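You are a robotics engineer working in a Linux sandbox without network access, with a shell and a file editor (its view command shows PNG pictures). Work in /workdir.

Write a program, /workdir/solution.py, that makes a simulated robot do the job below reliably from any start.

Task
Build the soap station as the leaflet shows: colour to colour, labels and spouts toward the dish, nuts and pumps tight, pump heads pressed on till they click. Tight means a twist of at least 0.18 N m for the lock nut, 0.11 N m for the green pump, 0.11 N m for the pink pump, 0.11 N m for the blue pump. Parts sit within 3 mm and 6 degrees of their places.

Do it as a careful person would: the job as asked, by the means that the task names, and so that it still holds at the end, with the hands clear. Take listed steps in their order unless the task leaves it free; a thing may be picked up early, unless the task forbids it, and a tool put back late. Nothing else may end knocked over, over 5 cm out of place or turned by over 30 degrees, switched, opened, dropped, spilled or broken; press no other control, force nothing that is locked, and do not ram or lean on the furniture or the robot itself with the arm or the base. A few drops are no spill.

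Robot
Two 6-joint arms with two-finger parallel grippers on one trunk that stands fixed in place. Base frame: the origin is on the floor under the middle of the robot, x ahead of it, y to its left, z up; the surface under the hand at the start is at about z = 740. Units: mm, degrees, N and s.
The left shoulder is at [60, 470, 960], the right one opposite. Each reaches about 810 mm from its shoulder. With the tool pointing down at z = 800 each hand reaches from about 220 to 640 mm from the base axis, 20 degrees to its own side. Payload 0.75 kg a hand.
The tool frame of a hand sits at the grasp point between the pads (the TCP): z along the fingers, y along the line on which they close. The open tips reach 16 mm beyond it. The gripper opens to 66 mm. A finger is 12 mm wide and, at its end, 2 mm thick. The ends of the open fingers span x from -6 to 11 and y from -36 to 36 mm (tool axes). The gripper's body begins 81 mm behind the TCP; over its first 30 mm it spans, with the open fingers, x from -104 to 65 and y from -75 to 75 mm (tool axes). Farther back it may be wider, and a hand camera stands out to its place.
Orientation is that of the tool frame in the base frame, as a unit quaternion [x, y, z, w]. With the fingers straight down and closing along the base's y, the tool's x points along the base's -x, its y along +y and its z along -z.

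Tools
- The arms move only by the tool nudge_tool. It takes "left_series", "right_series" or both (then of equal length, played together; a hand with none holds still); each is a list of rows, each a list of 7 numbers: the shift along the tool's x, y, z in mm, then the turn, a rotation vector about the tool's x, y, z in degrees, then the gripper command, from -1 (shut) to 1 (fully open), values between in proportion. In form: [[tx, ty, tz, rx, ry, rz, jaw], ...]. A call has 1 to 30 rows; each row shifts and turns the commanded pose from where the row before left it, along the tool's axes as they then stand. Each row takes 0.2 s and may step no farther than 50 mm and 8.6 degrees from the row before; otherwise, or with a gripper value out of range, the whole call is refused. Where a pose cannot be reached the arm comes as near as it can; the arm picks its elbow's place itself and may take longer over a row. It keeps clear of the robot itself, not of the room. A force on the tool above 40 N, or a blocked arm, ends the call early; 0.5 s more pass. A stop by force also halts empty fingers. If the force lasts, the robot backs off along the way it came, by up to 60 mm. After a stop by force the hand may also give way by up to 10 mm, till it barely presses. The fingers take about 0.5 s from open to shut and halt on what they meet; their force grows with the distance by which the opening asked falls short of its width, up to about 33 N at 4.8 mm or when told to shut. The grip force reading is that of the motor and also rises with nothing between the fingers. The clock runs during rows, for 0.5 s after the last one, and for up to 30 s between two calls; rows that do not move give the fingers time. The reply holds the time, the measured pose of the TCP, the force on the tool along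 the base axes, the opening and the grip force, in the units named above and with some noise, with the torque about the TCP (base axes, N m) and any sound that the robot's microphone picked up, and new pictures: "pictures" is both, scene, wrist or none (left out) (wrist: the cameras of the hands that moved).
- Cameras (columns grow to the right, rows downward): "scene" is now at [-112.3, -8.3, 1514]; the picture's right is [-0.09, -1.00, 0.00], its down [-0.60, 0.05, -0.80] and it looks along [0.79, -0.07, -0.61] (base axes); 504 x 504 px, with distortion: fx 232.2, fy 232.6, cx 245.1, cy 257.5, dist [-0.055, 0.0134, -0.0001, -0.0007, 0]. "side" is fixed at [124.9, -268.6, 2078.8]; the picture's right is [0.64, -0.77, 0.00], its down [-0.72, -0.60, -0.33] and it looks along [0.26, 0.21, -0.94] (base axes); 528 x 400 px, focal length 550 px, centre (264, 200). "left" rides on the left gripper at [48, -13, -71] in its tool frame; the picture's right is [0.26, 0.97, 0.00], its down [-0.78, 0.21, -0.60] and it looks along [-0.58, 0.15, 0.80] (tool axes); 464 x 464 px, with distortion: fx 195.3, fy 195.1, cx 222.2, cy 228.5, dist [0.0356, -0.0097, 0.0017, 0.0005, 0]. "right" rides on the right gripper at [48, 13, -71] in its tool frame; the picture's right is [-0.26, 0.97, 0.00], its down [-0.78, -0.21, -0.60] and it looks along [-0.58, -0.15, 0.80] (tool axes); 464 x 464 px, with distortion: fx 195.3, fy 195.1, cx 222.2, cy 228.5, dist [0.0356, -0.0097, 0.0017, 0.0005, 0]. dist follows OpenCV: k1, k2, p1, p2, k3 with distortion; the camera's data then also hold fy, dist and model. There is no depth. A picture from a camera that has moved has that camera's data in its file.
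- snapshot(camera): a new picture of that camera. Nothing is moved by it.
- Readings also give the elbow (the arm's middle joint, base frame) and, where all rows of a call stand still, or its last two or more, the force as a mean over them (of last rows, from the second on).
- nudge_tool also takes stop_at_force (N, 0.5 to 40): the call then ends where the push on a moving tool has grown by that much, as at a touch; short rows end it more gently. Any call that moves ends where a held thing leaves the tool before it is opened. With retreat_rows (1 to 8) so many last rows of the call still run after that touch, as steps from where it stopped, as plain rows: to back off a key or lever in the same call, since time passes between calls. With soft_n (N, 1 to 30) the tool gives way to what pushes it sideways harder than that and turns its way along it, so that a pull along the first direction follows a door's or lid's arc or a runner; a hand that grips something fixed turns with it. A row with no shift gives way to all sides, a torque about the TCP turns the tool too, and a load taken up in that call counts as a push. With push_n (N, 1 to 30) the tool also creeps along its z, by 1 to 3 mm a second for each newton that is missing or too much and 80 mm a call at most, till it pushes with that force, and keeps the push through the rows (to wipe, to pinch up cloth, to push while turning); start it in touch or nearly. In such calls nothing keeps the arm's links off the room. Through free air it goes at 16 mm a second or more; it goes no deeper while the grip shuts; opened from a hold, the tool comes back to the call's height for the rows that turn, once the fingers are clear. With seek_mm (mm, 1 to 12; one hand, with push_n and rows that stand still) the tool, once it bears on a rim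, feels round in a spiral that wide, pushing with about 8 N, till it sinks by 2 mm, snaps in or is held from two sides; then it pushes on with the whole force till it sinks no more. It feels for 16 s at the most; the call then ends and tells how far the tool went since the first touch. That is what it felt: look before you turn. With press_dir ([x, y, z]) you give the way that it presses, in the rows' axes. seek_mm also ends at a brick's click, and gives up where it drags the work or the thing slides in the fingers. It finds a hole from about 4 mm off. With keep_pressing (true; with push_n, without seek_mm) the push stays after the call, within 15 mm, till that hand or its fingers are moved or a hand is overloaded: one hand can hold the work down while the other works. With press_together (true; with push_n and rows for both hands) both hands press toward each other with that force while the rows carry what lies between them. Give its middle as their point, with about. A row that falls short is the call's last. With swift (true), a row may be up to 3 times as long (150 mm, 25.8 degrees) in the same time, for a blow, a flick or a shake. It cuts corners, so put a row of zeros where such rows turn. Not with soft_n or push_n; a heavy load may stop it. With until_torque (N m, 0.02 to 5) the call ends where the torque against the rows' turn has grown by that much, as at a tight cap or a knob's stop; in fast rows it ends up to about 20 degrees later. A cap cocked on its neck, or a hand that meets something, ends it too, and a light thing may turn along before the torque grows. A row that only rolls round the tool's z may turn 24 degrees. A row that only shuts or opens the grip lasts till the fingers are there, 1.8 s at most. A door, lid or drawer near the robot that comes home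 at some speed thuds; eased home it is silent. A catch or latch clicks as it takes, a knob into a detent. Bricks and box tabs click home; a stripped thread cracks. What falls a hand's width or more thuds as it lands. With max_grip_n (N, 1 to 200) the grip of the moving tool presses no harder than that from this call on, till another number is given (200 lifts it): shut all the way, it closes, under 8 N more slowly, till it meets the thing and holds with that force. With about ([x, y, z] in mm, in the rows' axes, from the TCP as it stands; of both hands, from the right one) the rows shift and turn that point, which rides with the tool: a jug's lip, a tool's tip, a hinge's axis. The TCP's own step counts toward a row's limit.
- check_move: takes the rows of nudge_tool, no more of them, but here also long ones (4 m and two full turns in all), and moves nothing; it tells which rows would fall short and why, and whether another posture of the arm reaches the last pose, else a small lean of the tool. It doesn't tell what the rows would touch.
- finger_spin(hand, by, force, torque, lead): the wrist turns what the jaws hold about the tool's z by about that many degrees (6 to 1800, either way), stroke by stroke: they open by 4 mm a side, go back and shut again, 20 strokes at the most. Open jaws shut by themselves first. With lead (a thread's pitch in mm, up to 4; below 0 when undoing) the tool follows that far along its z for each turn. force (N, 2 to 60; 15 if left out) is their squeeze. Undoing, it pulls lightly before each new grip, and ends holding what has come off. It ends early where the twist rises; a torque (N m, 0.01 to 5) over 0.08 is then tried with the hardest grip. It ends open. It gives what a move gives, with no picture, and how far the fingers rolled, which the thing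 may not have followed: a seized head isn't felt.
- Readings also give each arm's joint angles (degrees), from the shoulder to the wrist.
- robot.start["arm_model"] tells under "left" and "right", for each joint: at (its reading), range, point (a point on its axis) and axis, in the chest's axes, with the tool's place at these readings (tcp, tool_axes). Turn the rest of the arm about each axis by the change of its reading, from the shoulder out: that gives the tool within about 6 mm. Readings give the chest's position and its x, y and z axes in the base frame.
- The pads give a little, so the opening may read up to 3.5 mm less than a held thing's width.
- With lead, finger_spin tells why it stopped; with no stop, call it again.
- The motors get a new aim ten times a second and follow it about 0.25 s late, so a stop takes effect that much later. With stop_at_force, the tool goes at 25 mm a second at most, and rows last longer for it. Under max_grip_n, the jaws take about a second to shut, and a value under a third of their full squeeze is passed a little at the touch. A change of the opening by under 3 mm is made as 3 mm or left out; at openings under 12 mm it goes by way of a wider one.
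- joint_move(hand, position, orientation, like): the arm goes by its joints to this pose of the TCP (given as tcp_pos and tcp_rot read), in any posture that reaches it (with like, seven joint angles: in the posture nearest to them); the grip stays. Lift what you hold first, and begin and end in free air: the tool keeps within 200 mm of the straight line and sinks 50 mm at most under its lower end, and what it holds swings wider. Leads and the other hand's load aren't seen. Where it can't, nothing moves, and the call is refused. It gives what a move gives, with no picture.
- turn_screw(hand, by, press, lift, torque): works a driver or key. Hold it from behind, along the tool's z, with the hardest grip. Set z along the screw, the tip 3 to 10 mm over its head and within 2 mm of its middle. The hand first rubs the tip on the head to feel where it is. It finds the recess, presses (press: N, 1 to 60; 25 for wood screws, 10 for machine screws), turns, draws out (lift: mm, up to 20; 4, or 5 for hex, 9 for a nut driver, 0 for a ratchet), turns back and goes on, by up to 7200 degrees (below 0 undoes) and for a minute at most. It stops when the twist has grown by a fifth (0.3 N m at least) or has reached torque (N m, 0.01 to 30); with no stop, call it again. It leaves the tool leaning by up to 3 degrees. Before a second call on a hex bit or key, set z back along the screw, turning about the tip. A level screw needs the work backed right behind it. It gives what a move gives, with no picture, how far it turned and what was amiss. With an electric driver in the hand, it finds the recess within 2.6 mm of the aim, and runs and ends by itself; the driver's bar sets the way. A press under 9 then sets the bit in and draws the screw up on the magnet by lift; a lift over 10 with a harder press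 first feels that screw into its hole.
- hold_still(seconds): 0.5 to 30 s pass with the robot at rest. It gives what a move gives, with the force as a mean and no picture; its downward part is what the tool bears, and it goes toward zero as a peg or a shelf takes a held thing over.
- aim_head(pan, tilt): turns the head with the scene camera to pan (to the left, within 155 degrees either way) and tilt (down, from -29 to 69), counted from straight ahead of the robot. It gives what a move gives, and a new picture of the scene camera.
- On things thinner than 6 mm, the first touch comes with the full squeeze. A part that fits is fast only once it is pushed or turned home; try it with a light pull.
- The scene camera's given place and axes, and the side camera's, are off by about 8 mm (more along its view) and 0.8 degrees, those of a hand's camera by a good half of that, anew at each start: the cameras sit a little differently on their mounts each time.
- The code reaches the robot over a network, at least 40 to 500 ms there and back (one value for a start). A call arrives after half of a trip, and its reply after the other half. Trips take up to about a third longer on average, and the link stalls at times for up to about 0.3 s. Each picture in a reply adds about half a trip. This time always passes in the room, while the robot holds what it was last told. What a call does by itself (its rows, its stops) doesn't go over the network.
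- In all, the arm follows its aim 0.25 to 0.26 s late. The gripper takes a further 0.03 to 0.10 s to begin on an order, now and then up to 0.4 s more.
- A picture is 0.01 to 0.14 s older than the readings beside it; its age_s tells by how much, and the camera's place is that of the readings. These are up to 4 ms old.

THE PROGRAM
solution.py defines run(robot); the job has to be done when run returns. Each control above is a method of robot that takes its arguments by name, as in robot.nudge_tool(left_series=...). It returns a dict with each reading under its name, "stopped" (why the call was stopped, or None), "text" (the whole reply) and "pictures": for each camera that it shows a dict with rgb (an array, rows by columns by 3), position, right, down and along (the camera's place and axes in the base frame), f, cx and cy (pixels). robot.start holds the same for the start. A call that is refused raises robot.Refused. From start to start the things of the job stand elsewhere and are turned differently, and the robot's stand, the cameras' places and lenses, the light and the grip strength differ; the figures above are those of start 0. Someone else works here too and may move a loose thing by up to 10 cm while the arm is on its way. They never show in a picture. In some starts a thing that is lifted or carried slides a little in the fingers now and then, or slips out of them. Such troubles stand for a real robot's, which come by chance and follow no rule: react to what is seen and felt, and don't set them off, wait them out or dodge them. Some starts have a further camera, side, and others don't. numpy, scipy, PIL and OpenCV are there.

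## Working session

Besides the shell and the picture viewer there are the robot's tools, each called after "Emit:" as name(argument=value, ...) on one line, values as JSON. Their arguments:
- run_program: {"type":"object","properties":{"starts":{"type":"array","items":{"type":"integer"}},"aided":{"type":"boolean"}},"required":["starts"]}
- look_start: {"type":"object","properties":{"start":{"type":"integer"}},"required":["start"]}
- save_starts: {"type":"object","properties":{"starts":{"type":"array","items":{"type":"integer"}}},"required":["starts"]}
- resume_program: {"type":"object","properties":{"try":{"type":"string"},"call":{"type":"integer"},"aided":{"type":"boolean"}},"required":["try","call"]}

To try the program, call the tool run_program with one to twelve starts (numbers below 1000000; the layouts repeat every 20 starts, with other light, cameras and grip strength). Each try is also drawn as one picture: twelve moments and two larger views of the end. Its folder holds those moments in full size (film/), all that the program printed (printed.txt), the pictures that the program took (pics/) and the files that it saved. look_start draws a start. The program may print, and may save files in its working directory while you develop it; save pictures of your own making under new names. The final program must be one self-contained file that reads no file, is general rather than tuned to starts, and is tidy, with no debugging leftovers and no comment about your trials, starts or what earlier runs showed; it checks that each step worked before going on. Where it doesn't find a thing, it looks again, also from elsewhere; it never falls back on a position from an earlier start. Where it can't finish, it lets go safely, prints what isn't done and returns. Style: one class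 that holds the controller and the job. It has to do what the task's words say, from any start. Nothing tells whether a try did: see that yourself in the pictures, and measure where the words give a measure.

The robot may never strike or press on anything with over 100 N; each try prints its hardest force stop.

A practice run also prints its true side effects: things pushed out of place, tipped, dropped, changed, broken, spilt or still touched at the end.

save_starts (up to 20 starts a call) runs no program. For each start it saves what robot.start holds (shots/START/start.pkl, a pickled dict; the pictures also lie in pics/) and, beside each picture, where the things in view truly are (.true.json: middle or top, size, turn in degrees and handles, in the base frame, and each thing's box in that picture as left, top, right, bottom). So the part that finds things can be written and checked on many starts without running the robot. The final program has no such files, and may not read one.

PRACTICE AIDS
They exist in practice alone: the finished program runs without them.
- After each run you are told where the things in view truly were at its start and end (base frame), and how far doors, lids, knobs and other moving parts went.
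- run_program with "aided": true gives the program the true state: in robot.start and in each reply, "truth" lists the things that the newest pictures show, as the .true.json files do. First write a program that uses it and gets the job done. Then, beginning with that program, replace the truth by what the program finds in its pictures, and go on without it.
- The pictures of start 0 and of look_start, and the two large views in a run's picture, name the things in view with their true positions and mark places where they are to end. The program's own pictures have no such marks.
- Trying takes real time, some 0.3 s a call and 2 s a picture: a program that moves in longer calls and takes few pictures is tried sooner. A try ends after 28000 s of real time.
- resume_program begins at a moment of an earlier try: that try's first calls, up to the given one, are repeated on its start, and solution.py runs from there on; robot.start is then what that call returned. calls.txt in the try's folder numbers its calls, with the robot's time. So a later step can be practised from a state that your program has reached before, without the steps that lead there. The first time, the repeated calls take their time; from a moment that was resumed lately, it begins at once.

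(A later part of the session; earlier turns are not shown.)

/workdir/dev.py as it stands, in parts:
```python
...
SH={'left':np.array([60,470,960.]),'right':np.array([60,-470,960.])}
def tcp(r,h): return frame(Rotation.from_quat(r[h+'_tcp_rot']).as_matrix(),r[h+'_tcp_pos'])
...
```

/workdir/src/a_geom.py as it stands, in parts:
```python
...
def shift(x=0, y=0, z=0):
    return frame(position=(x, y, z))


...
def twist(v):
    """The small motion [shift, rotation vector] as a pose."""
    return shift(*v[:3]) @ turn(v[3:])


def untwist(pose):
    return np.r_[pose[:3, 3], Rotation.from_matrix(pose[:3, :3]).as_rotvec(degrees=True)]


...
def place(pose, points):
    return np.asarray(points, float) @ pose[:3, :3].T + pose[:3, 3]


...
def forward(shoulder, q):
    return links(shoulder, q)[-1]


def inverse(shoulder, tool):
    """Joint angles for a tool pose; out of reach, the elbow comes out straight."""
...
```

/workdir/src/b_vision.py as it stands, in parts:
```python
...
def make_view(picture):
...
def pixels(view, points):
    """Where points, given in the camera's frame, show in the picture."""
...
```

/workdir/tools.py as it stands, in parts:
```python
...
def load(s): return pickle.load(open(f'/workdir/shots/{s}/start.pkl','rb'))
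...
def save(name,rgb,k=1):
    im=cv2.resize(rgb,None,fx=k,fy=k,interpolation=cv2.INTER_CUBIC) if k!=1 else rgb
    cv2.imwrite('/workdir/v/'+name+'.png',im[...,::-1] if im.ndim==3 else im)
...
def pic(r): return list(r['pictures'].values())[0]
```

View /workdir/v/a.png

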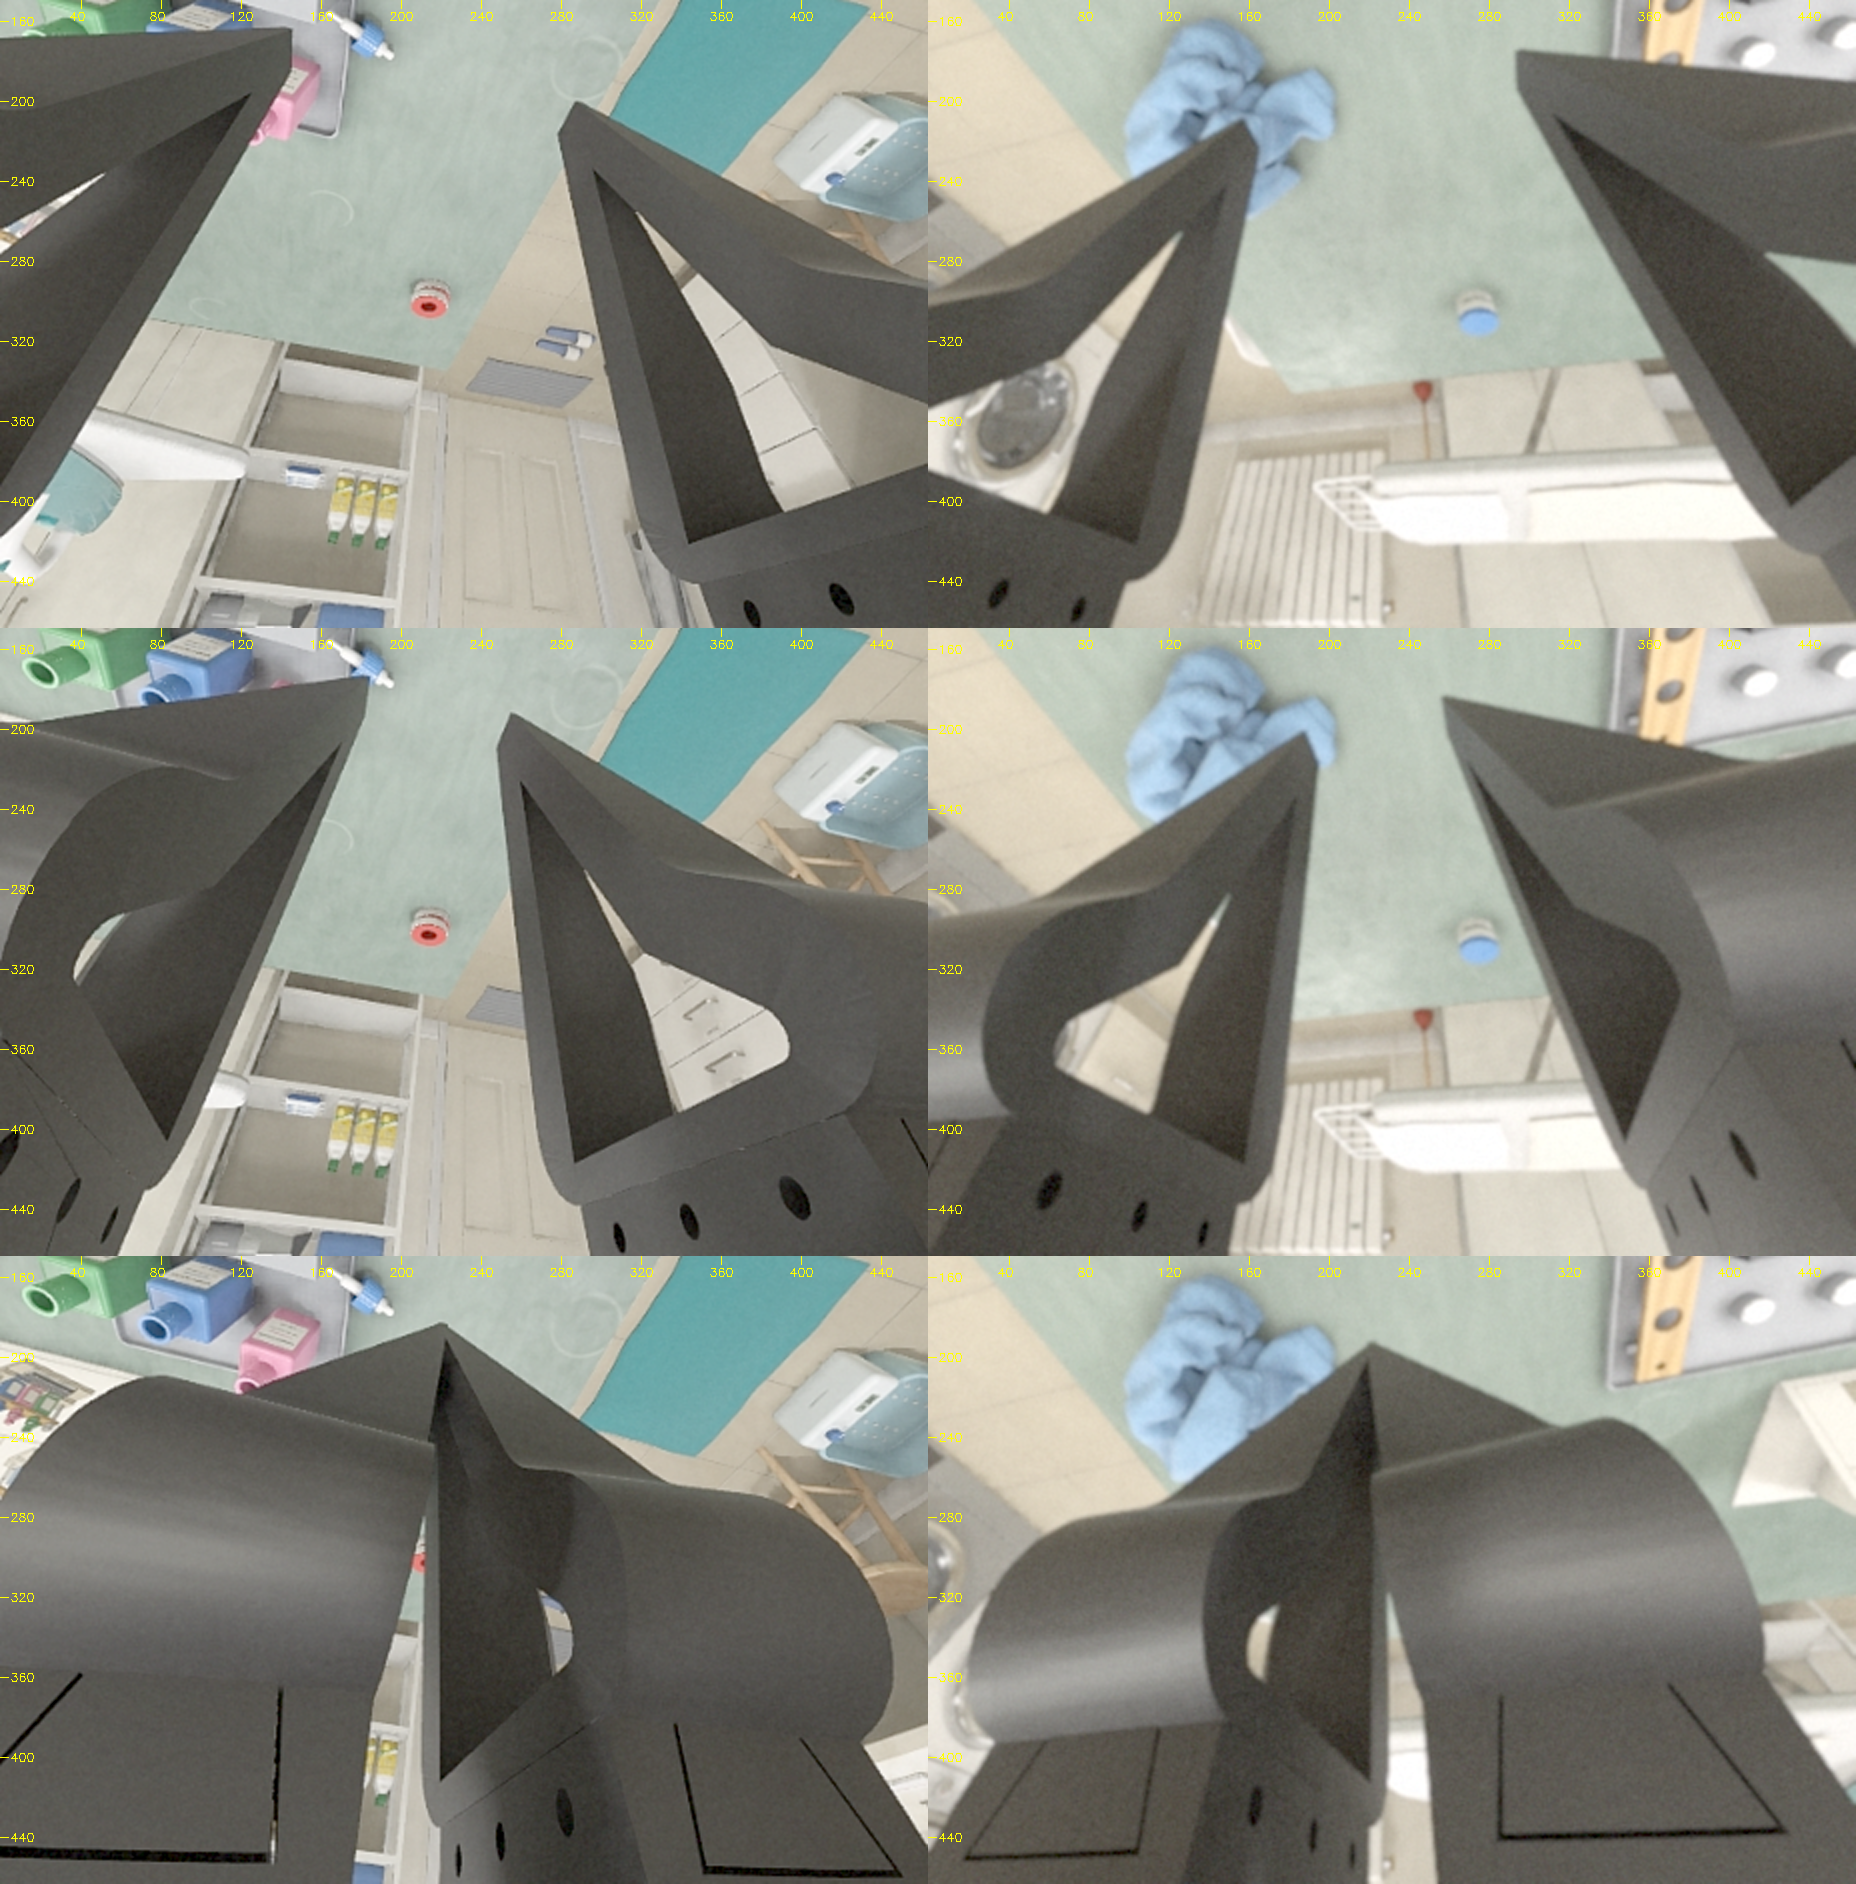

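```bash
cd /workdir && cat > t1.py <<'E'
from dev import *
L=pickle.load(open('runs/006_start41/log.pkl','rb'))
R=[r for r in L[1:] if r['hand']=='right']
V={('left',i):L[1+i] for i in range(3)}; V.update({('right',i):R[i] for i in range(3)})
# name: list of (col,row,side,X,Y)
P={'tipnear':[(0,0,-1,291,30),(0,0,1,577,102),(0,1,-1,368,678),(0,1,1,513,714),(0,2,1,441,1323),(1,0,-1,1243,120),(1,0,1,1517,50),(1,1,-1,1306,731),(1,1,1,1444,696),(1,2,1,1373,1342)],
'tipfar':[(0,0,-1,291,62),(0,0,1,558,135),(0,1,-1,365,712),(0,1,1,498,748),(1,0,-1,1260,150),(1,0,1,1518,88),(1,1,-1,1318,762),(1,1,1,1447,732)],
'kink':[(0,1,-1,236,780),(0,1,1,665,867),(0,0,1,785,263),(0,2,1,522,1467),(0,2,-1,435,1444),(1,1,1,1550,808),(1,2,1,1374,1474),(1,2,-1,1305,1490),(1,1,-1,1160,885),(1,0,-1,1055,275),(1,0,1,1715,152)],
'kinkout':[(0,1,1,820,889),(0,2,1,670,1483),(0,2,-1,243,1393),(1,2,1,1560,1424),(1,2,-1,1165,1505),(1,1,1,1735,761),(1,1,-1,1025,912)],
'holebase':[(0,0,1,689,543),(0,1,1,575,1162),(0,1,-1,167,1140),(0,2,1,441,1780),(1,0,-1,1137,543),(1,0,1,1790,503),(1,1,-1,1244,1162),(1,1,1,1625,1143),(1,2,-1,1369,1782)],
'holetip':[(0,0,-1,250,93),(0,0,1,594,171),(0,1,-1,340,745),(0,1,1,522,783),(1,0,-1,1226,185),(1,0,1,1555,115),(1,1,-1,1297,796),(1,1,1,1470,765)],
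'basefar':[(0,0,1,703,582),(0,1,1,581,1204),(0,1,-1,146,1190),(0,2,1,440,1826),(1,0,-1,1127,581),(1,0,1,1820,554),(1,1,-1,1238,1204),(1,1,1,1648,1188)],
'baseout':[(0,1,1,850,1113),(0,2,1,600,1716),(0,2,-1,374,1691),(1,1,-1,1012,1115),(1,1,1,1735,1045),(1,2,-1,1222,1724),(1,2,1,1424,1700)],
'baseout2':[(0,2,1,862,1742),(1,2,-1,996,1742),(1,2,1,1764,1672)],
'bend':[(0,0,1,772,345),(0,1,1,643,952),(0,1,-1,210,890),(1,1,-1,1180,963),(1,1,1,1575,907),(1,0,-1,1072,342)],
'bendout':[(0,2,1,765,1497),(0,2,-1,160,1376),(1,2,-1,1085,1520),(1,2,1,1610,1418)],
}
names=list(P); H=['left','right']
views={k:make_view(pic(r)) for k,r in V.items()}
mount={h:inv(tcp(V[h,0],h))@views[h,0].pose for h in H}
print(mount)
def res(x):
    out=[x[:12]/np.tile([4,4,4,.4,.4,.4],2)]; pts=x[12:].reshape(-1,3)
    for n,p in zip(names,pts):
        for c,row,s,U,W in P[n]:
            h=H[c]; w=V[h,row][h+'_grip_width']; q=np.array([p[0],s*(p[1]+w/2),p[2]])
            out.append(pixels(views[h,row],place(inv(mount[h]@twist(x[6*c:6*c+6])),q))-[(U-928*c)/2-.25,150+(W-628*row)/2-.25])
    out.append([(pts[0,2]-16)*3,(pts[0,0]+pts[1,0])*3])
    return np.concatenate(out)
r=least_squares(res,np.r_[np.zeros(12),np.tile([0,5,-10.],len(names))],loss='soft_l1')
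print(r.x[:12]); print(np.abs(r.fun).mean())
for n,p in zip(names,r.x[12:].reshape(-1,3)): print(n,p)
print(r.fun[12:].round(1))
E
python t1.py
```

```text
{'left': array([[  0.26,  -0.78,  -0.58,  47.51],
       [  0.97,   0.21,   0.15, -11.69],
       [  0.  ,  -0.6 ,   0.8 , -71.36],
       [  0.  ,   0.  ,   0.  ,   1.  ]]), 'right': array([[ -0.26,  -0.78,  -0.58,  47.29],
       [  0.97,  -0.2 ,  -0.15,  12.63],
       [  0.  ,  -0.6 ,   0.8 , -70.99],
       [  0.  ,   0.  ,   0.  ,   1.  ]])}
[ 0.33  3.2   8.4  -0.49  0.33 -0.03 -0.7   0.71  4.38  0.16 -0.24 -0.  ]
1.165222906064602
tipnear [ 4.45  0.21 15.98]
tipfar [-4.43 -0.19 15.43]
kink [ 14.92   4.87 -37.73]
kinkout [ 17.93  20.84 -39.12]
holebase [-19.93   6.62 -55.11]
holetip [-1.81  1.86 -2.25]
basefar [-20.77   6.88 -58.63]
baseout [ 16.26   6.76 -58.81]
baseout2 [ 15.67  25.24 -58.56]
bend [  6.35   5.97 -42.75]
bendout [ 21.78  24.09 -43.5 ]
[-0.4 -0.3 -0.  -0.4  0.2 -0.4 -0.5 -0.4  1.1  0.5  0.3 -1.   0.3  0.8 -0.1 -0.  -0.4  0.9  0.2  0.3 -0.4  3.5  0.9 -1.4 -0.4  1.2 -0.2 -1.1 -0.1 -1.4  0.   0.2  0.8 -0.2  0.3  0.2  4.1  1.3 -3.4
 -1.3  1.8 -0.1 -3.9 -1.8 -6.9  0.5 -0.8  2.8  7.3 -1.5 -0.7 -1.5  5.5 -0.3 -2.5  2.5 10.3  0.  -1.9 -2.8  3.5 -0.3 -0.1  0.5 -6.2  2.4 -5.1 -0.3  7.9  1.   0.6 -5.   0.7 -0.  -1.   0.  -0.  -0.7
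  1.   0.5  0.1  0.1  0.6  0.5  1.9  0.3 -0.4 -1.3  0.1  0.1 -0.7  0.6  0.1 -0.2  0.2 -1.3 -0.5 -0.3  0.5  0.4  0.3  0.3  0.   1.3 -0.5 -1.5 -0.2  1.3 -0.5  0.9 -0.5 -0.7  1.7  0.5 -0.5  0.7  0.2
 -1.3  1.6 -0.1 -2.3 -0.7 -0.8  0.7  4.7  0.  -0.4  0.6 -0.6 -0.2 -3.2  0.8 -0.3 -2.3 -0.1 -0.5  0.3  0.3  0.5  0.5 -0.  -0.7 -0.6  0.2 -0.1 -0.2  1.1 -2.9  2.2  1.1  1.6 -0.6 -3.4  7.4 -1.3  0.3
  1.3 -0.7 -2.5  0.4  1.   0.2 -0.1  0.1]
```

```bash
cd /workdir && cat > t1.py <<'E'
from dev import *
L=pickle.load(open('runs/004_start12/log.pkl','rb'))
r=pickle.load(open('runs/006_start41/log.pkl','rb'))[8]
print({k:v for k,v in r.items() if k not in('pictures','truth','text','cmd')}); print({k:v for k,v in pic(r).items() if k!='rgb'})
for t in L[22]['truth']: print(t)
def cr(i,x0,y0,x1,y1,k): return cv2.resize(pic(L[i])['rgb'][::-1,::-1][y0:y1,x0:x1].copy(),None,fx=k,fy=k,interpolation=cv2.INTER_CUBIC)
save('a',np.vstack([np.hstack([cr(21,150,0,450,290,3),cr(22,120,50,420,340,3)]),np.hstack([cr(20,140,20,440,310,3),cr(25,100,160,400,450,3)])]))
E
python t1.py
```

```text
{'stopped': None, 'time_s': 24.1, 'left_tcp_pos': [286.1, 135.2, 972.9], 'left_tcp_rot': [0.418, 0.904, -0.07, -0.06], 'left_force': [5.1, -9.1, 0.6], 'left_mean force': [6.04, -8.98, 0.63], 'left_ft_torque': [0.05, 0.1, 0.1], 'left_grip_width': 65.9, 'left_grip_force': 0.0, 'left_joint angles': [51.0, 11.9, 0.0, 92.1, 10.4, 78.8, -1.0], 'left_elbow': [136.1, 376.9, 1241.0], 'right_tcp_pos': [330.0, -519.2, 1044.3], 'right_tcp_rot': [0.0, 1.0, 0.002, -0.011], 'right_force': [4.1, 0.2, 0.6], 'right_mean force': [3.78, 0.37, 1.14], 'right_ft_torque': [-0.02, 0.07, -0.09], 'right_grip_width': 65.9, 'right_grip_force': 0.0, 'right_joint angles': [-10.4, -15.1, 0.0, 109.1, 0.0, 87.2, -10.4], 'right_elbow': [40.1, -466.0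, 1265.0], "left joints allow a turn about the tool's z of": [170.0, -170.0], 'chest position': [0.1, -0.0, 959.8], 'chest axes': [[1.0, 0.0, 0.0], [0.0, 1.0, 0.0], [0.0, 0.0, 1.0]], 'head pan, tilt': [4.9, 52.9], 'hand': 'left'}
{'position': array([ 257.5,  170. , 1047.3]), 'right': array([ 0.56,  0.81, -0.16]), 'down': array([ 0.75, -0.41,  0.51]), 'along': array([ 0.35, -0.41, -0.84]), 'f': 195.3, 'cx': 222.2, 'cy': 228.5, 'fy': 195.1, 'dist': array([ 0.04, -0.01,  0.  ,  0.  ,  0.  ]), 'model': 'radial', 'age_s': 0.055}
{'name': 'soap station stand', 'centre': [470.0, 78.0, 800.0], 'size': [240.0, 130.0, 119.0], 'yaw': -92.0, 'tilt': 0, 'foot_top_z': [740.0, 859.0]}
{'name': 'drip dish', 'centre': [409.0, -204.0, 752.0], 'size': [150.0, 44.0, 16.0], 'yaw': 14.0, 'tilt': 0, 'foot_top_z': [744.0, 760.0]}
{'name': 'drip grid', 'centre': [435.0, -314.0, 754.0], 'size': [142.0, 36.0, 21.0], 'yaw': 2.0, 'tilt': 0, 'foot_top_z': [744.0, 765.0]}
{'name': 'lock bar', 'centre': [497.0, -350.0, 760.0], 'size': [238.0, 38.0, 8.0], 'yaw': 8.0, 'tilt': 0, 'foot_top_z': [756.0, 764.0]}
{'name': 'green pump bottle', 'centre': [512.0, 301.0, 800.0], 'size': [44.0, 44.0, 112.0], 'yaw': -90.0, 'tilt': 0, 'foot_top_z': [744.0, 856.0]}
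{'name': 'pink pump bottle', 'centre': [512.0, 449.0, 800.0], 'size': [44.0, 44.0, 112.0], 'yaw': -90.0, 'tilt': 0, 'foot_top_z': [744.0, 856.0]}
{'name': 'blue pump bottle', 'centre': [512.0, 375.0, 800.0], 'size': [44.0, 44.0, 112.0], 'yaw': -90.0, 'tilt': 0, 'foot_top_z': [744.0, 856.0]}
{'name': 'lock nut', 'centre': [527.0, -180.0, 753.0], 'size': [25.0, 25.0, 19.0], 'yaw': -75.0, 'tilt': 0, 'foot_top_z': [744.0, 763.0]}
{'name': 'lock nut', 'centre': [544.0, -246.0, 753.0], 'size': [25.0, 25.0, 19.0], 'yaw': -75.0, 'tilt': 0, 'foot_top_z': [744.0, 763.0]}
{'name': 'green pump', 'centre': [440.0, 375.0, 802.0], 'size': [30.0, 30.0, 108.0], 'yaw': -90.0, 'tilt': 0, 'foot_top_z': [748.0, 856.0]}
{'name': 'green pump head', 'centre': [367.0, 300.0, 753.0], 'size': [23.0, 66.0, 18.0], 'yaw': -25.0, 'tilt': 0, 'foot_top_z': [744.0, 762.0]}
{'name': 'pink pump', 'centre': [440.0, 301.0, 802.0], 'size': [30.0, 30.0, 108.0], 'yaw': -90.0, 'tilt': 0, 'foot_top_z': [748.0, 856.0]}
{'name': 'pink pump head', 'centre': [367.0, 374.0, 753.0], 'size': [23.0, 66.0, 18.0], 'yaw': -25.0, 'tilt': 0, 'foot_top_z': [744.0, 762.0]}
{'name': 'blue pump', 'centre': [440.0, 449.0, 802.0], 'size': [30.0, 30.0, 108.0], 'yaw': -90.0, 'tilt': 0, 'foot_top_z': [748.0, 856.0]}
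{'name': 'blue pump head', 'centre': [367.0, 448.0, 753.0], 'size': [23.0, 66.0, 18.0], 'yaw': -25.0, 'tilt': 0, 'foot_top_z': [744.0, 762.0]}
{'name': 'pump bottle tray', 'centre': [476.0, 375.0, 779.0], 'size': [228.0, 268.0, 78.0], 'yaw': -90.0, 'tilt': 0, 'foot_top_z': [740.0, 818.0]}
```

View /workdir/v/a.png

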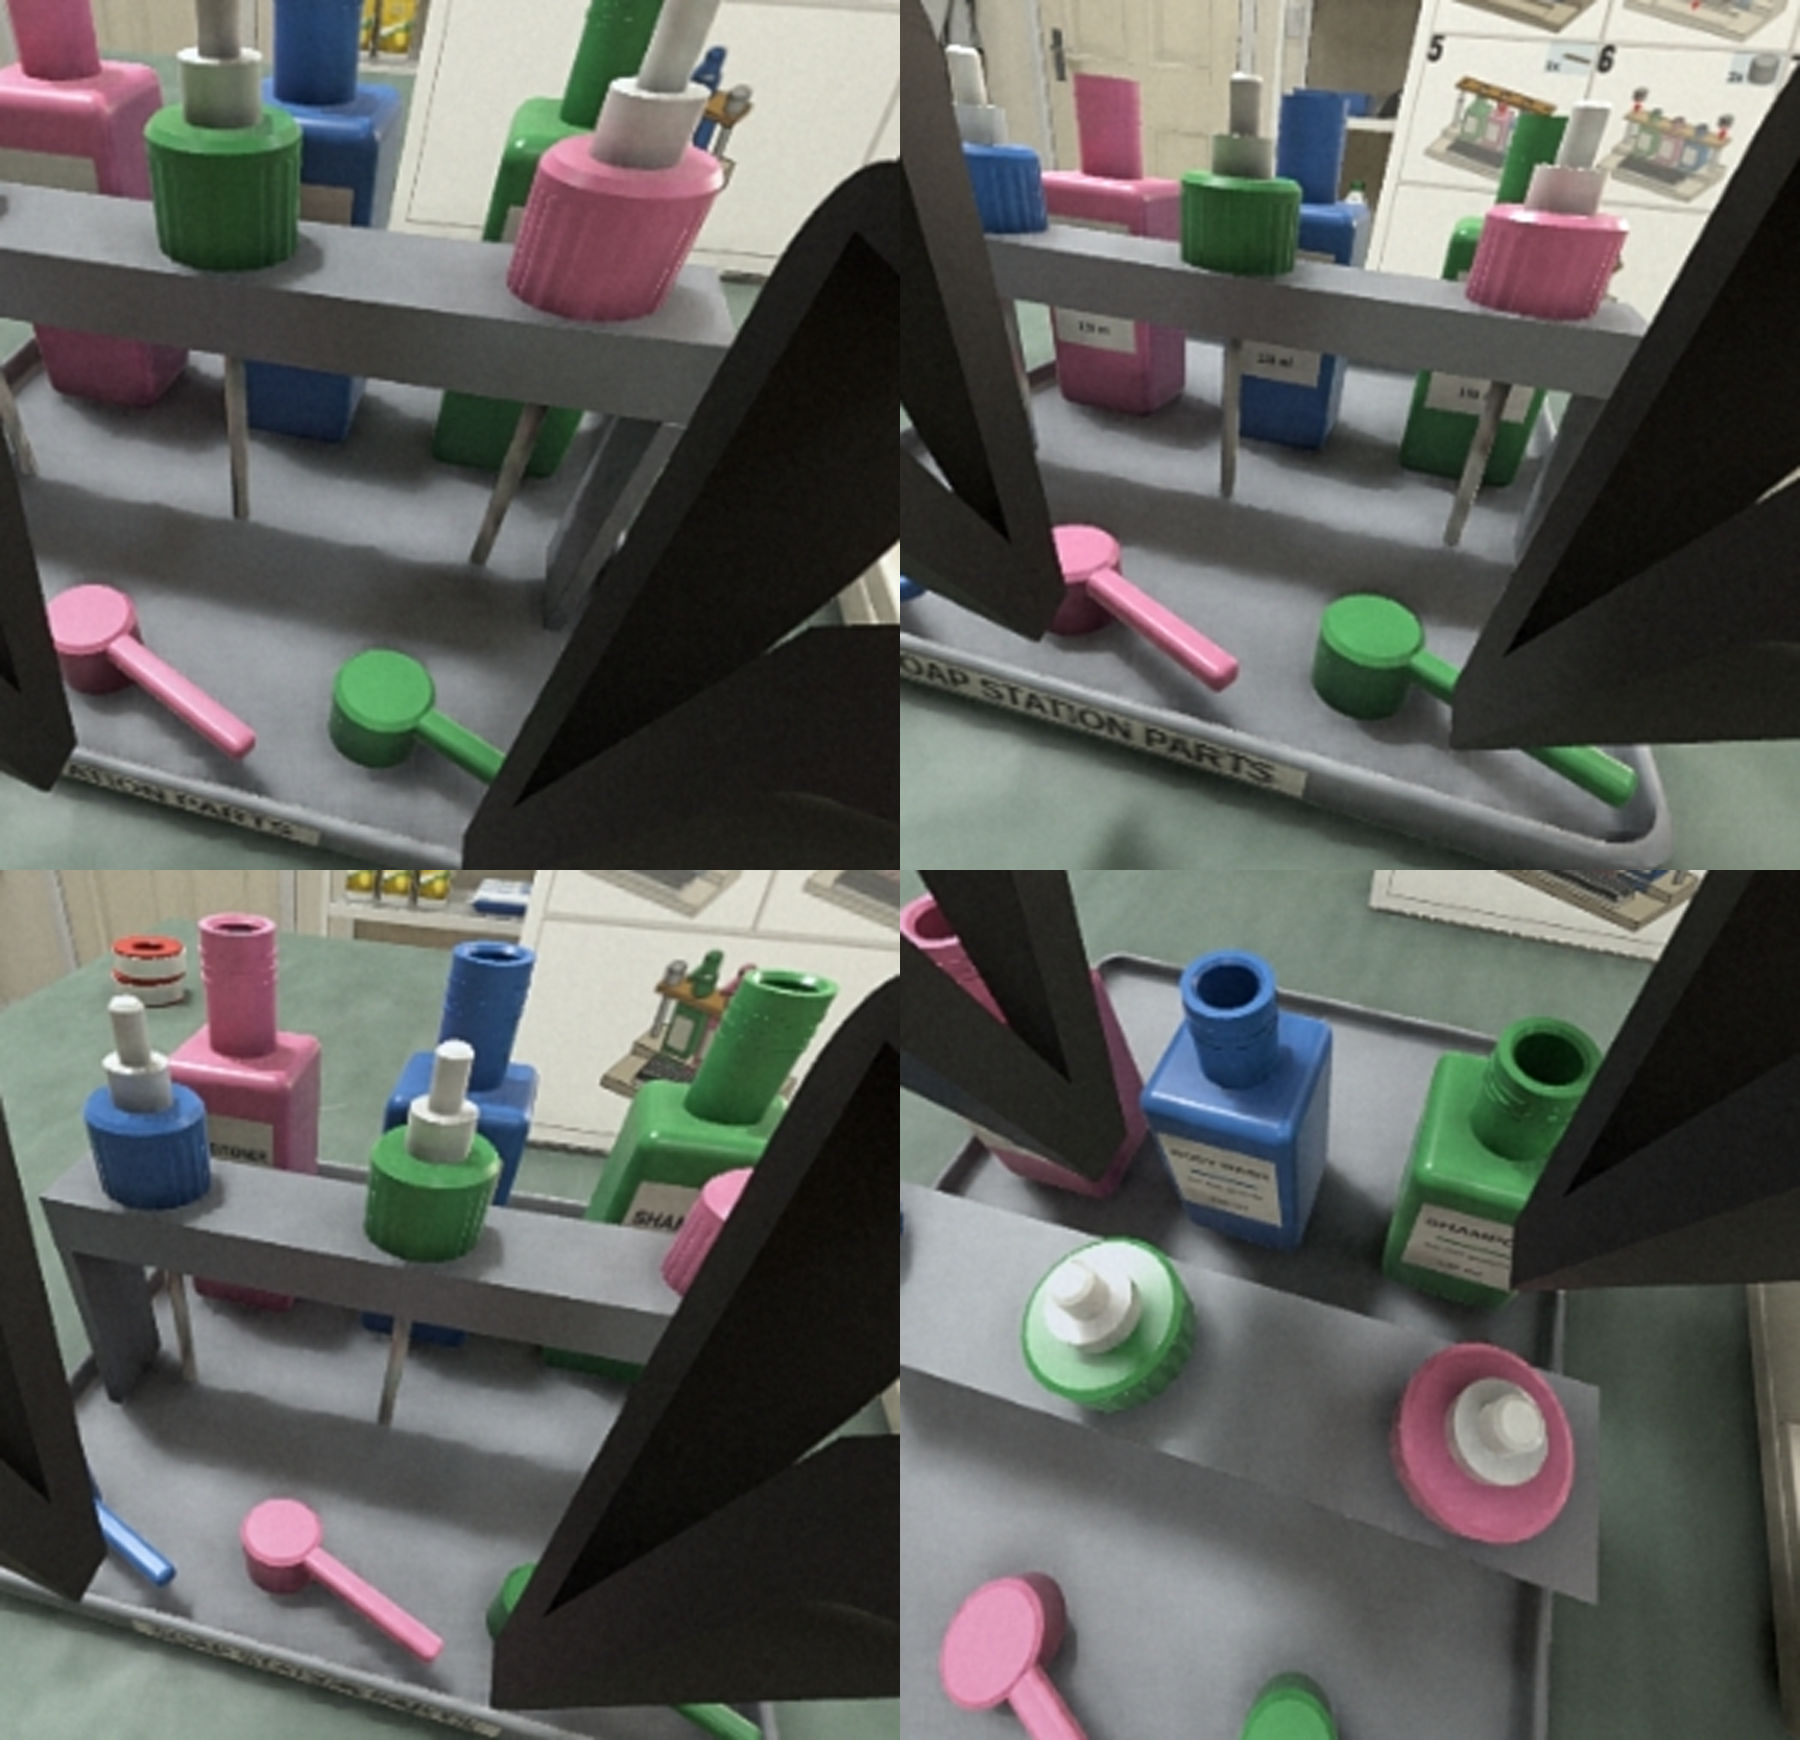

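```bash
cd /workdir && cat > t1.py <<'E'
from dev import *
E=[]
for s in (9,34,41):
  L=pickle.load(open(f'runs/006_start{s}/log.pkl','rb'))
  for r in L[1:]:
    h=r['hand']; j=np.array(r[h+'_joint angles']); m=-1 if h=='left' else 1
    T=tcp(r,h); sh=SH[h]+np.array(r['chest position'])-[0,0,960]; qi=inverse(sh,T)
    q=np.array([m*j[0],j[1]+11.31,j[3]-11.31,j[4],j[5],m*j[6]])
    E.append(np.r_[m,q-qi,untwist(inv(forward(sh,q))@T),forward(sh,q)[:3,3]-T[:3,3]])
  print(L[0]['chest position'],L[5]['chest position'],L[-1]['chest position'])
E=np.array(E)
for m in (-1,1): print(E[E[:,0]==m].mean(0),'\n',E[E[:,0]==m].std(0))
print(L[0]['arm_model'])
E
python t1.py; cat a2.py
```

```text
[0.2, -0.0, 959.9] [0.2, -0.0, 959.9] [0.2, -0.0, 959.9]
[0.2, -0.2, 960.1] [0.2, -0.2, 960.1] [0.2, -0.2, 960.1]
[0.1, -0.0, 959.8] [0.1, -0.0, 959.8] [0.1, -0.0, 959.8]
[ -1.     0.01   0.15  -0.17  -0.73   0.06   0.04  -1.28   5.21 -13.83  -1.89  -0.39  -1.14  -7.76   5.45  -0.31] 
 [ 0.    0.05  0.06  0.12 22.39  0.1   0.07 45.18 51.48 21.89 16.77 13.48  5.83 56.83 45.51  0.37]
[ 1.   -0.02  0.11 -0.11  0.02  0.02 -0.08  0.14  0.05 -0.34 -0.   -0.05  0.06  0.35  0.17 -0.29] 
 [0.   0.04 0.06 0.09 0.07 0.08 0.06 0.38 0.38 0.37 0.06 0.06 0.05 0.31 0.31 0.36]
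{'left': {'at': [27.79, 4.22, 0.01, 86.44, 0.05, 90.55, 27.65], 'range': [[-175.0, 175.0], [-104.0, 70.0], [0.0, 0.0], [2.0, 178.0], [-175.0, 175.0], [-105.0, 126.0], [-175.0, 175.0]], 'point': [[60.0, 470.0, -48.1], [60.0, 470.0, 0.0], [60.0, 470.0, 0.0], [132.0, 432.0, 294.8], [309.0, 338.8, 292.5], [397.4, 292.2, 291.4], [395.4, 293.1, 186.6]], 'axis': [[0.0, 0.0, -1.0], [0.4662, 0.8847, 0.0], [0.0, 0.0, 0.0], [0.4662, 0.8847, 0.0], [-0.8846, 0.4662, 0.0115], [0.4662, 0.8847, -0.0008], [0.0191, -0.0091, 0.9998]], 'slides': [False, False, False, False, False, False, False], 'tcp': [393.7, 294.0, 91.7], 'tool_axes': [[-0.9998, 0.0015, 0.0183], [0.0017, 1.0, 0.0091], [-0.0183, 0.0091, -0.9998]]}, 'right': {'at': [63.69, 36.24, 0.01, 40.92, 0.09, 104.22, 63.17], 'range': [[-175.0, 175.0], [-104.0, 70.0], [0.0, 0.0], [2.0, 178.0], [-175.0, 175.0], [-105.0, 126.0], [-175.0, 175.0]], 'point': [[60.0, -470.0, -48.0], [60.0, -470.0, 0.0], [60.0, -470.0, 0.0], [159.9, -268.0, 206.8], [246.3, -93.2, 251.2], [289.5, -5.8, 273.4], [288.3, -8.0, 168.7]], 'axis': [[0.0, 0.0, 1.0], [-0.8964, 0.4432, 0.0], [0.0, 0.0, 0.0], [-0.8964, 0.4432, 0.0], [0.4321, 0.874, 0.2222], [-0.8966, 0.4429, 0.0015], [-0.012, -0.0209, -0.9997]], 'slides': [False, False, False, False, False, False, False], 'tcp': [287.2, -9.9, 73.7], 'tool_axes': [[-0.9999, -0.0085, 0.0114], [-0.0088, 0.9997, -0.0208], [-0.0112, -0.0209, -0.9997]]}}
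from kin import *
from scipy.optimize import least_squares
def grav(q):
    a=np.radians(q[...,1]); b=a+np.radians(q[...,2])
    return np.sin(a),np.sin(b)
for run in ('005_start10','005_start24','005_start49'):
  L=pickle.load(open(f'runs/{run}/log.pkl','rb'))
  for h in SH:
    sh=SH[h]+np.array(L[0]['chest position'])-[0,0,960]
    qm=np.array([ik(sh,tcp(r,h)) for r in L]); qc=np.array([ik(sh,r['cmd'][h]) for r in L])
    ok=np.abs(np.diff(qc,axis=0)).max(1)<6
    sa,sb=grav(qc[1:])
    o=[]
    for j in range(6):
        def res(x):
            m=qc[1:,j]+x[0]+x[1]*sa; b=x[2]+x[3]*sa
            return (np.clip(qm[:-1,j],m-b,m+b)-qm[1:,j])[ok]
        r=least_squares(res,[[0,.5,.5,0,0,0][j],[0,1,0,0,0,0][j],.3,0],loss='soft_l1',f_scale=.1)
        o.append('%s %.2f'%(r.x,r.fun.std()))
        if run=='005_start24' and h=='left' and j in(1,2,4):
            d=np.diff(qm[:,j])[ok]; e=(qm[1:,j]-qc[1:,j]-r.x[0]-r.x[1]*sa)[ok]; k=np.argsort(d); k=k[abs(d[k])>.08]
            print(' '.join('%.2f:%.2f'%(d[i],e[i]) for i in k))
    print(run,h,' | '.join(o))
```

```bash
cd /workdir && cat > t1.py <<'E'
from dev import *
import dev
D=[]
for s in (9,34,41):
  L=pickle.load(open(f'runs/006_start{s}/log.pkl','rb'))
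  for r in L[1:]:
    h=r['hand']; j=np.array(r[h+'_joint angles']); m=-1 if h=='left' else 1
    D.append((m,SH[h]+np.array(r['chest position'])-[0,0,960],np.array([m*j[0],j[1],j[3],j[4],j[5],m*j[6]]),tcp(r,h),j))
for sg in (1,-1):
  def res(x):
    dev.UPPER_ARM,dev.FOREARM,dev.HAND=x[:3]; o=[]
    for m,sh,q,T,j in D:
        q=q+[0,x[3],x[4],0,x[5],0]
        if m<0: q[3]*=sg
        o.append(untwist(inv(T)@forward(sh+[0,0,x[6]],q)@shift(x[7])))
    return (np.array(o)*[1,1,1,4,4,4]).ravel()
  r=least_squares(res,[305.9,300,199.75,11.3,-11.3,0,0,0],loss='soft_l1'); print(r.x,np.abs(r.fun.reshape(-1,6)).mean(0))
E
python t1.py
```

```text
[307.09 301.01 185.14  11.25 -11.74   0.47 -18.32   1.45] [15.7  18.24  6.53 21.96 19.41  7.5 ]
[305.92 299.9  199.52  11.2  -11.2   -0.03  -0.25  -0.06] [0.24 0.22 0.26 0.17 0.24 0.24]
```

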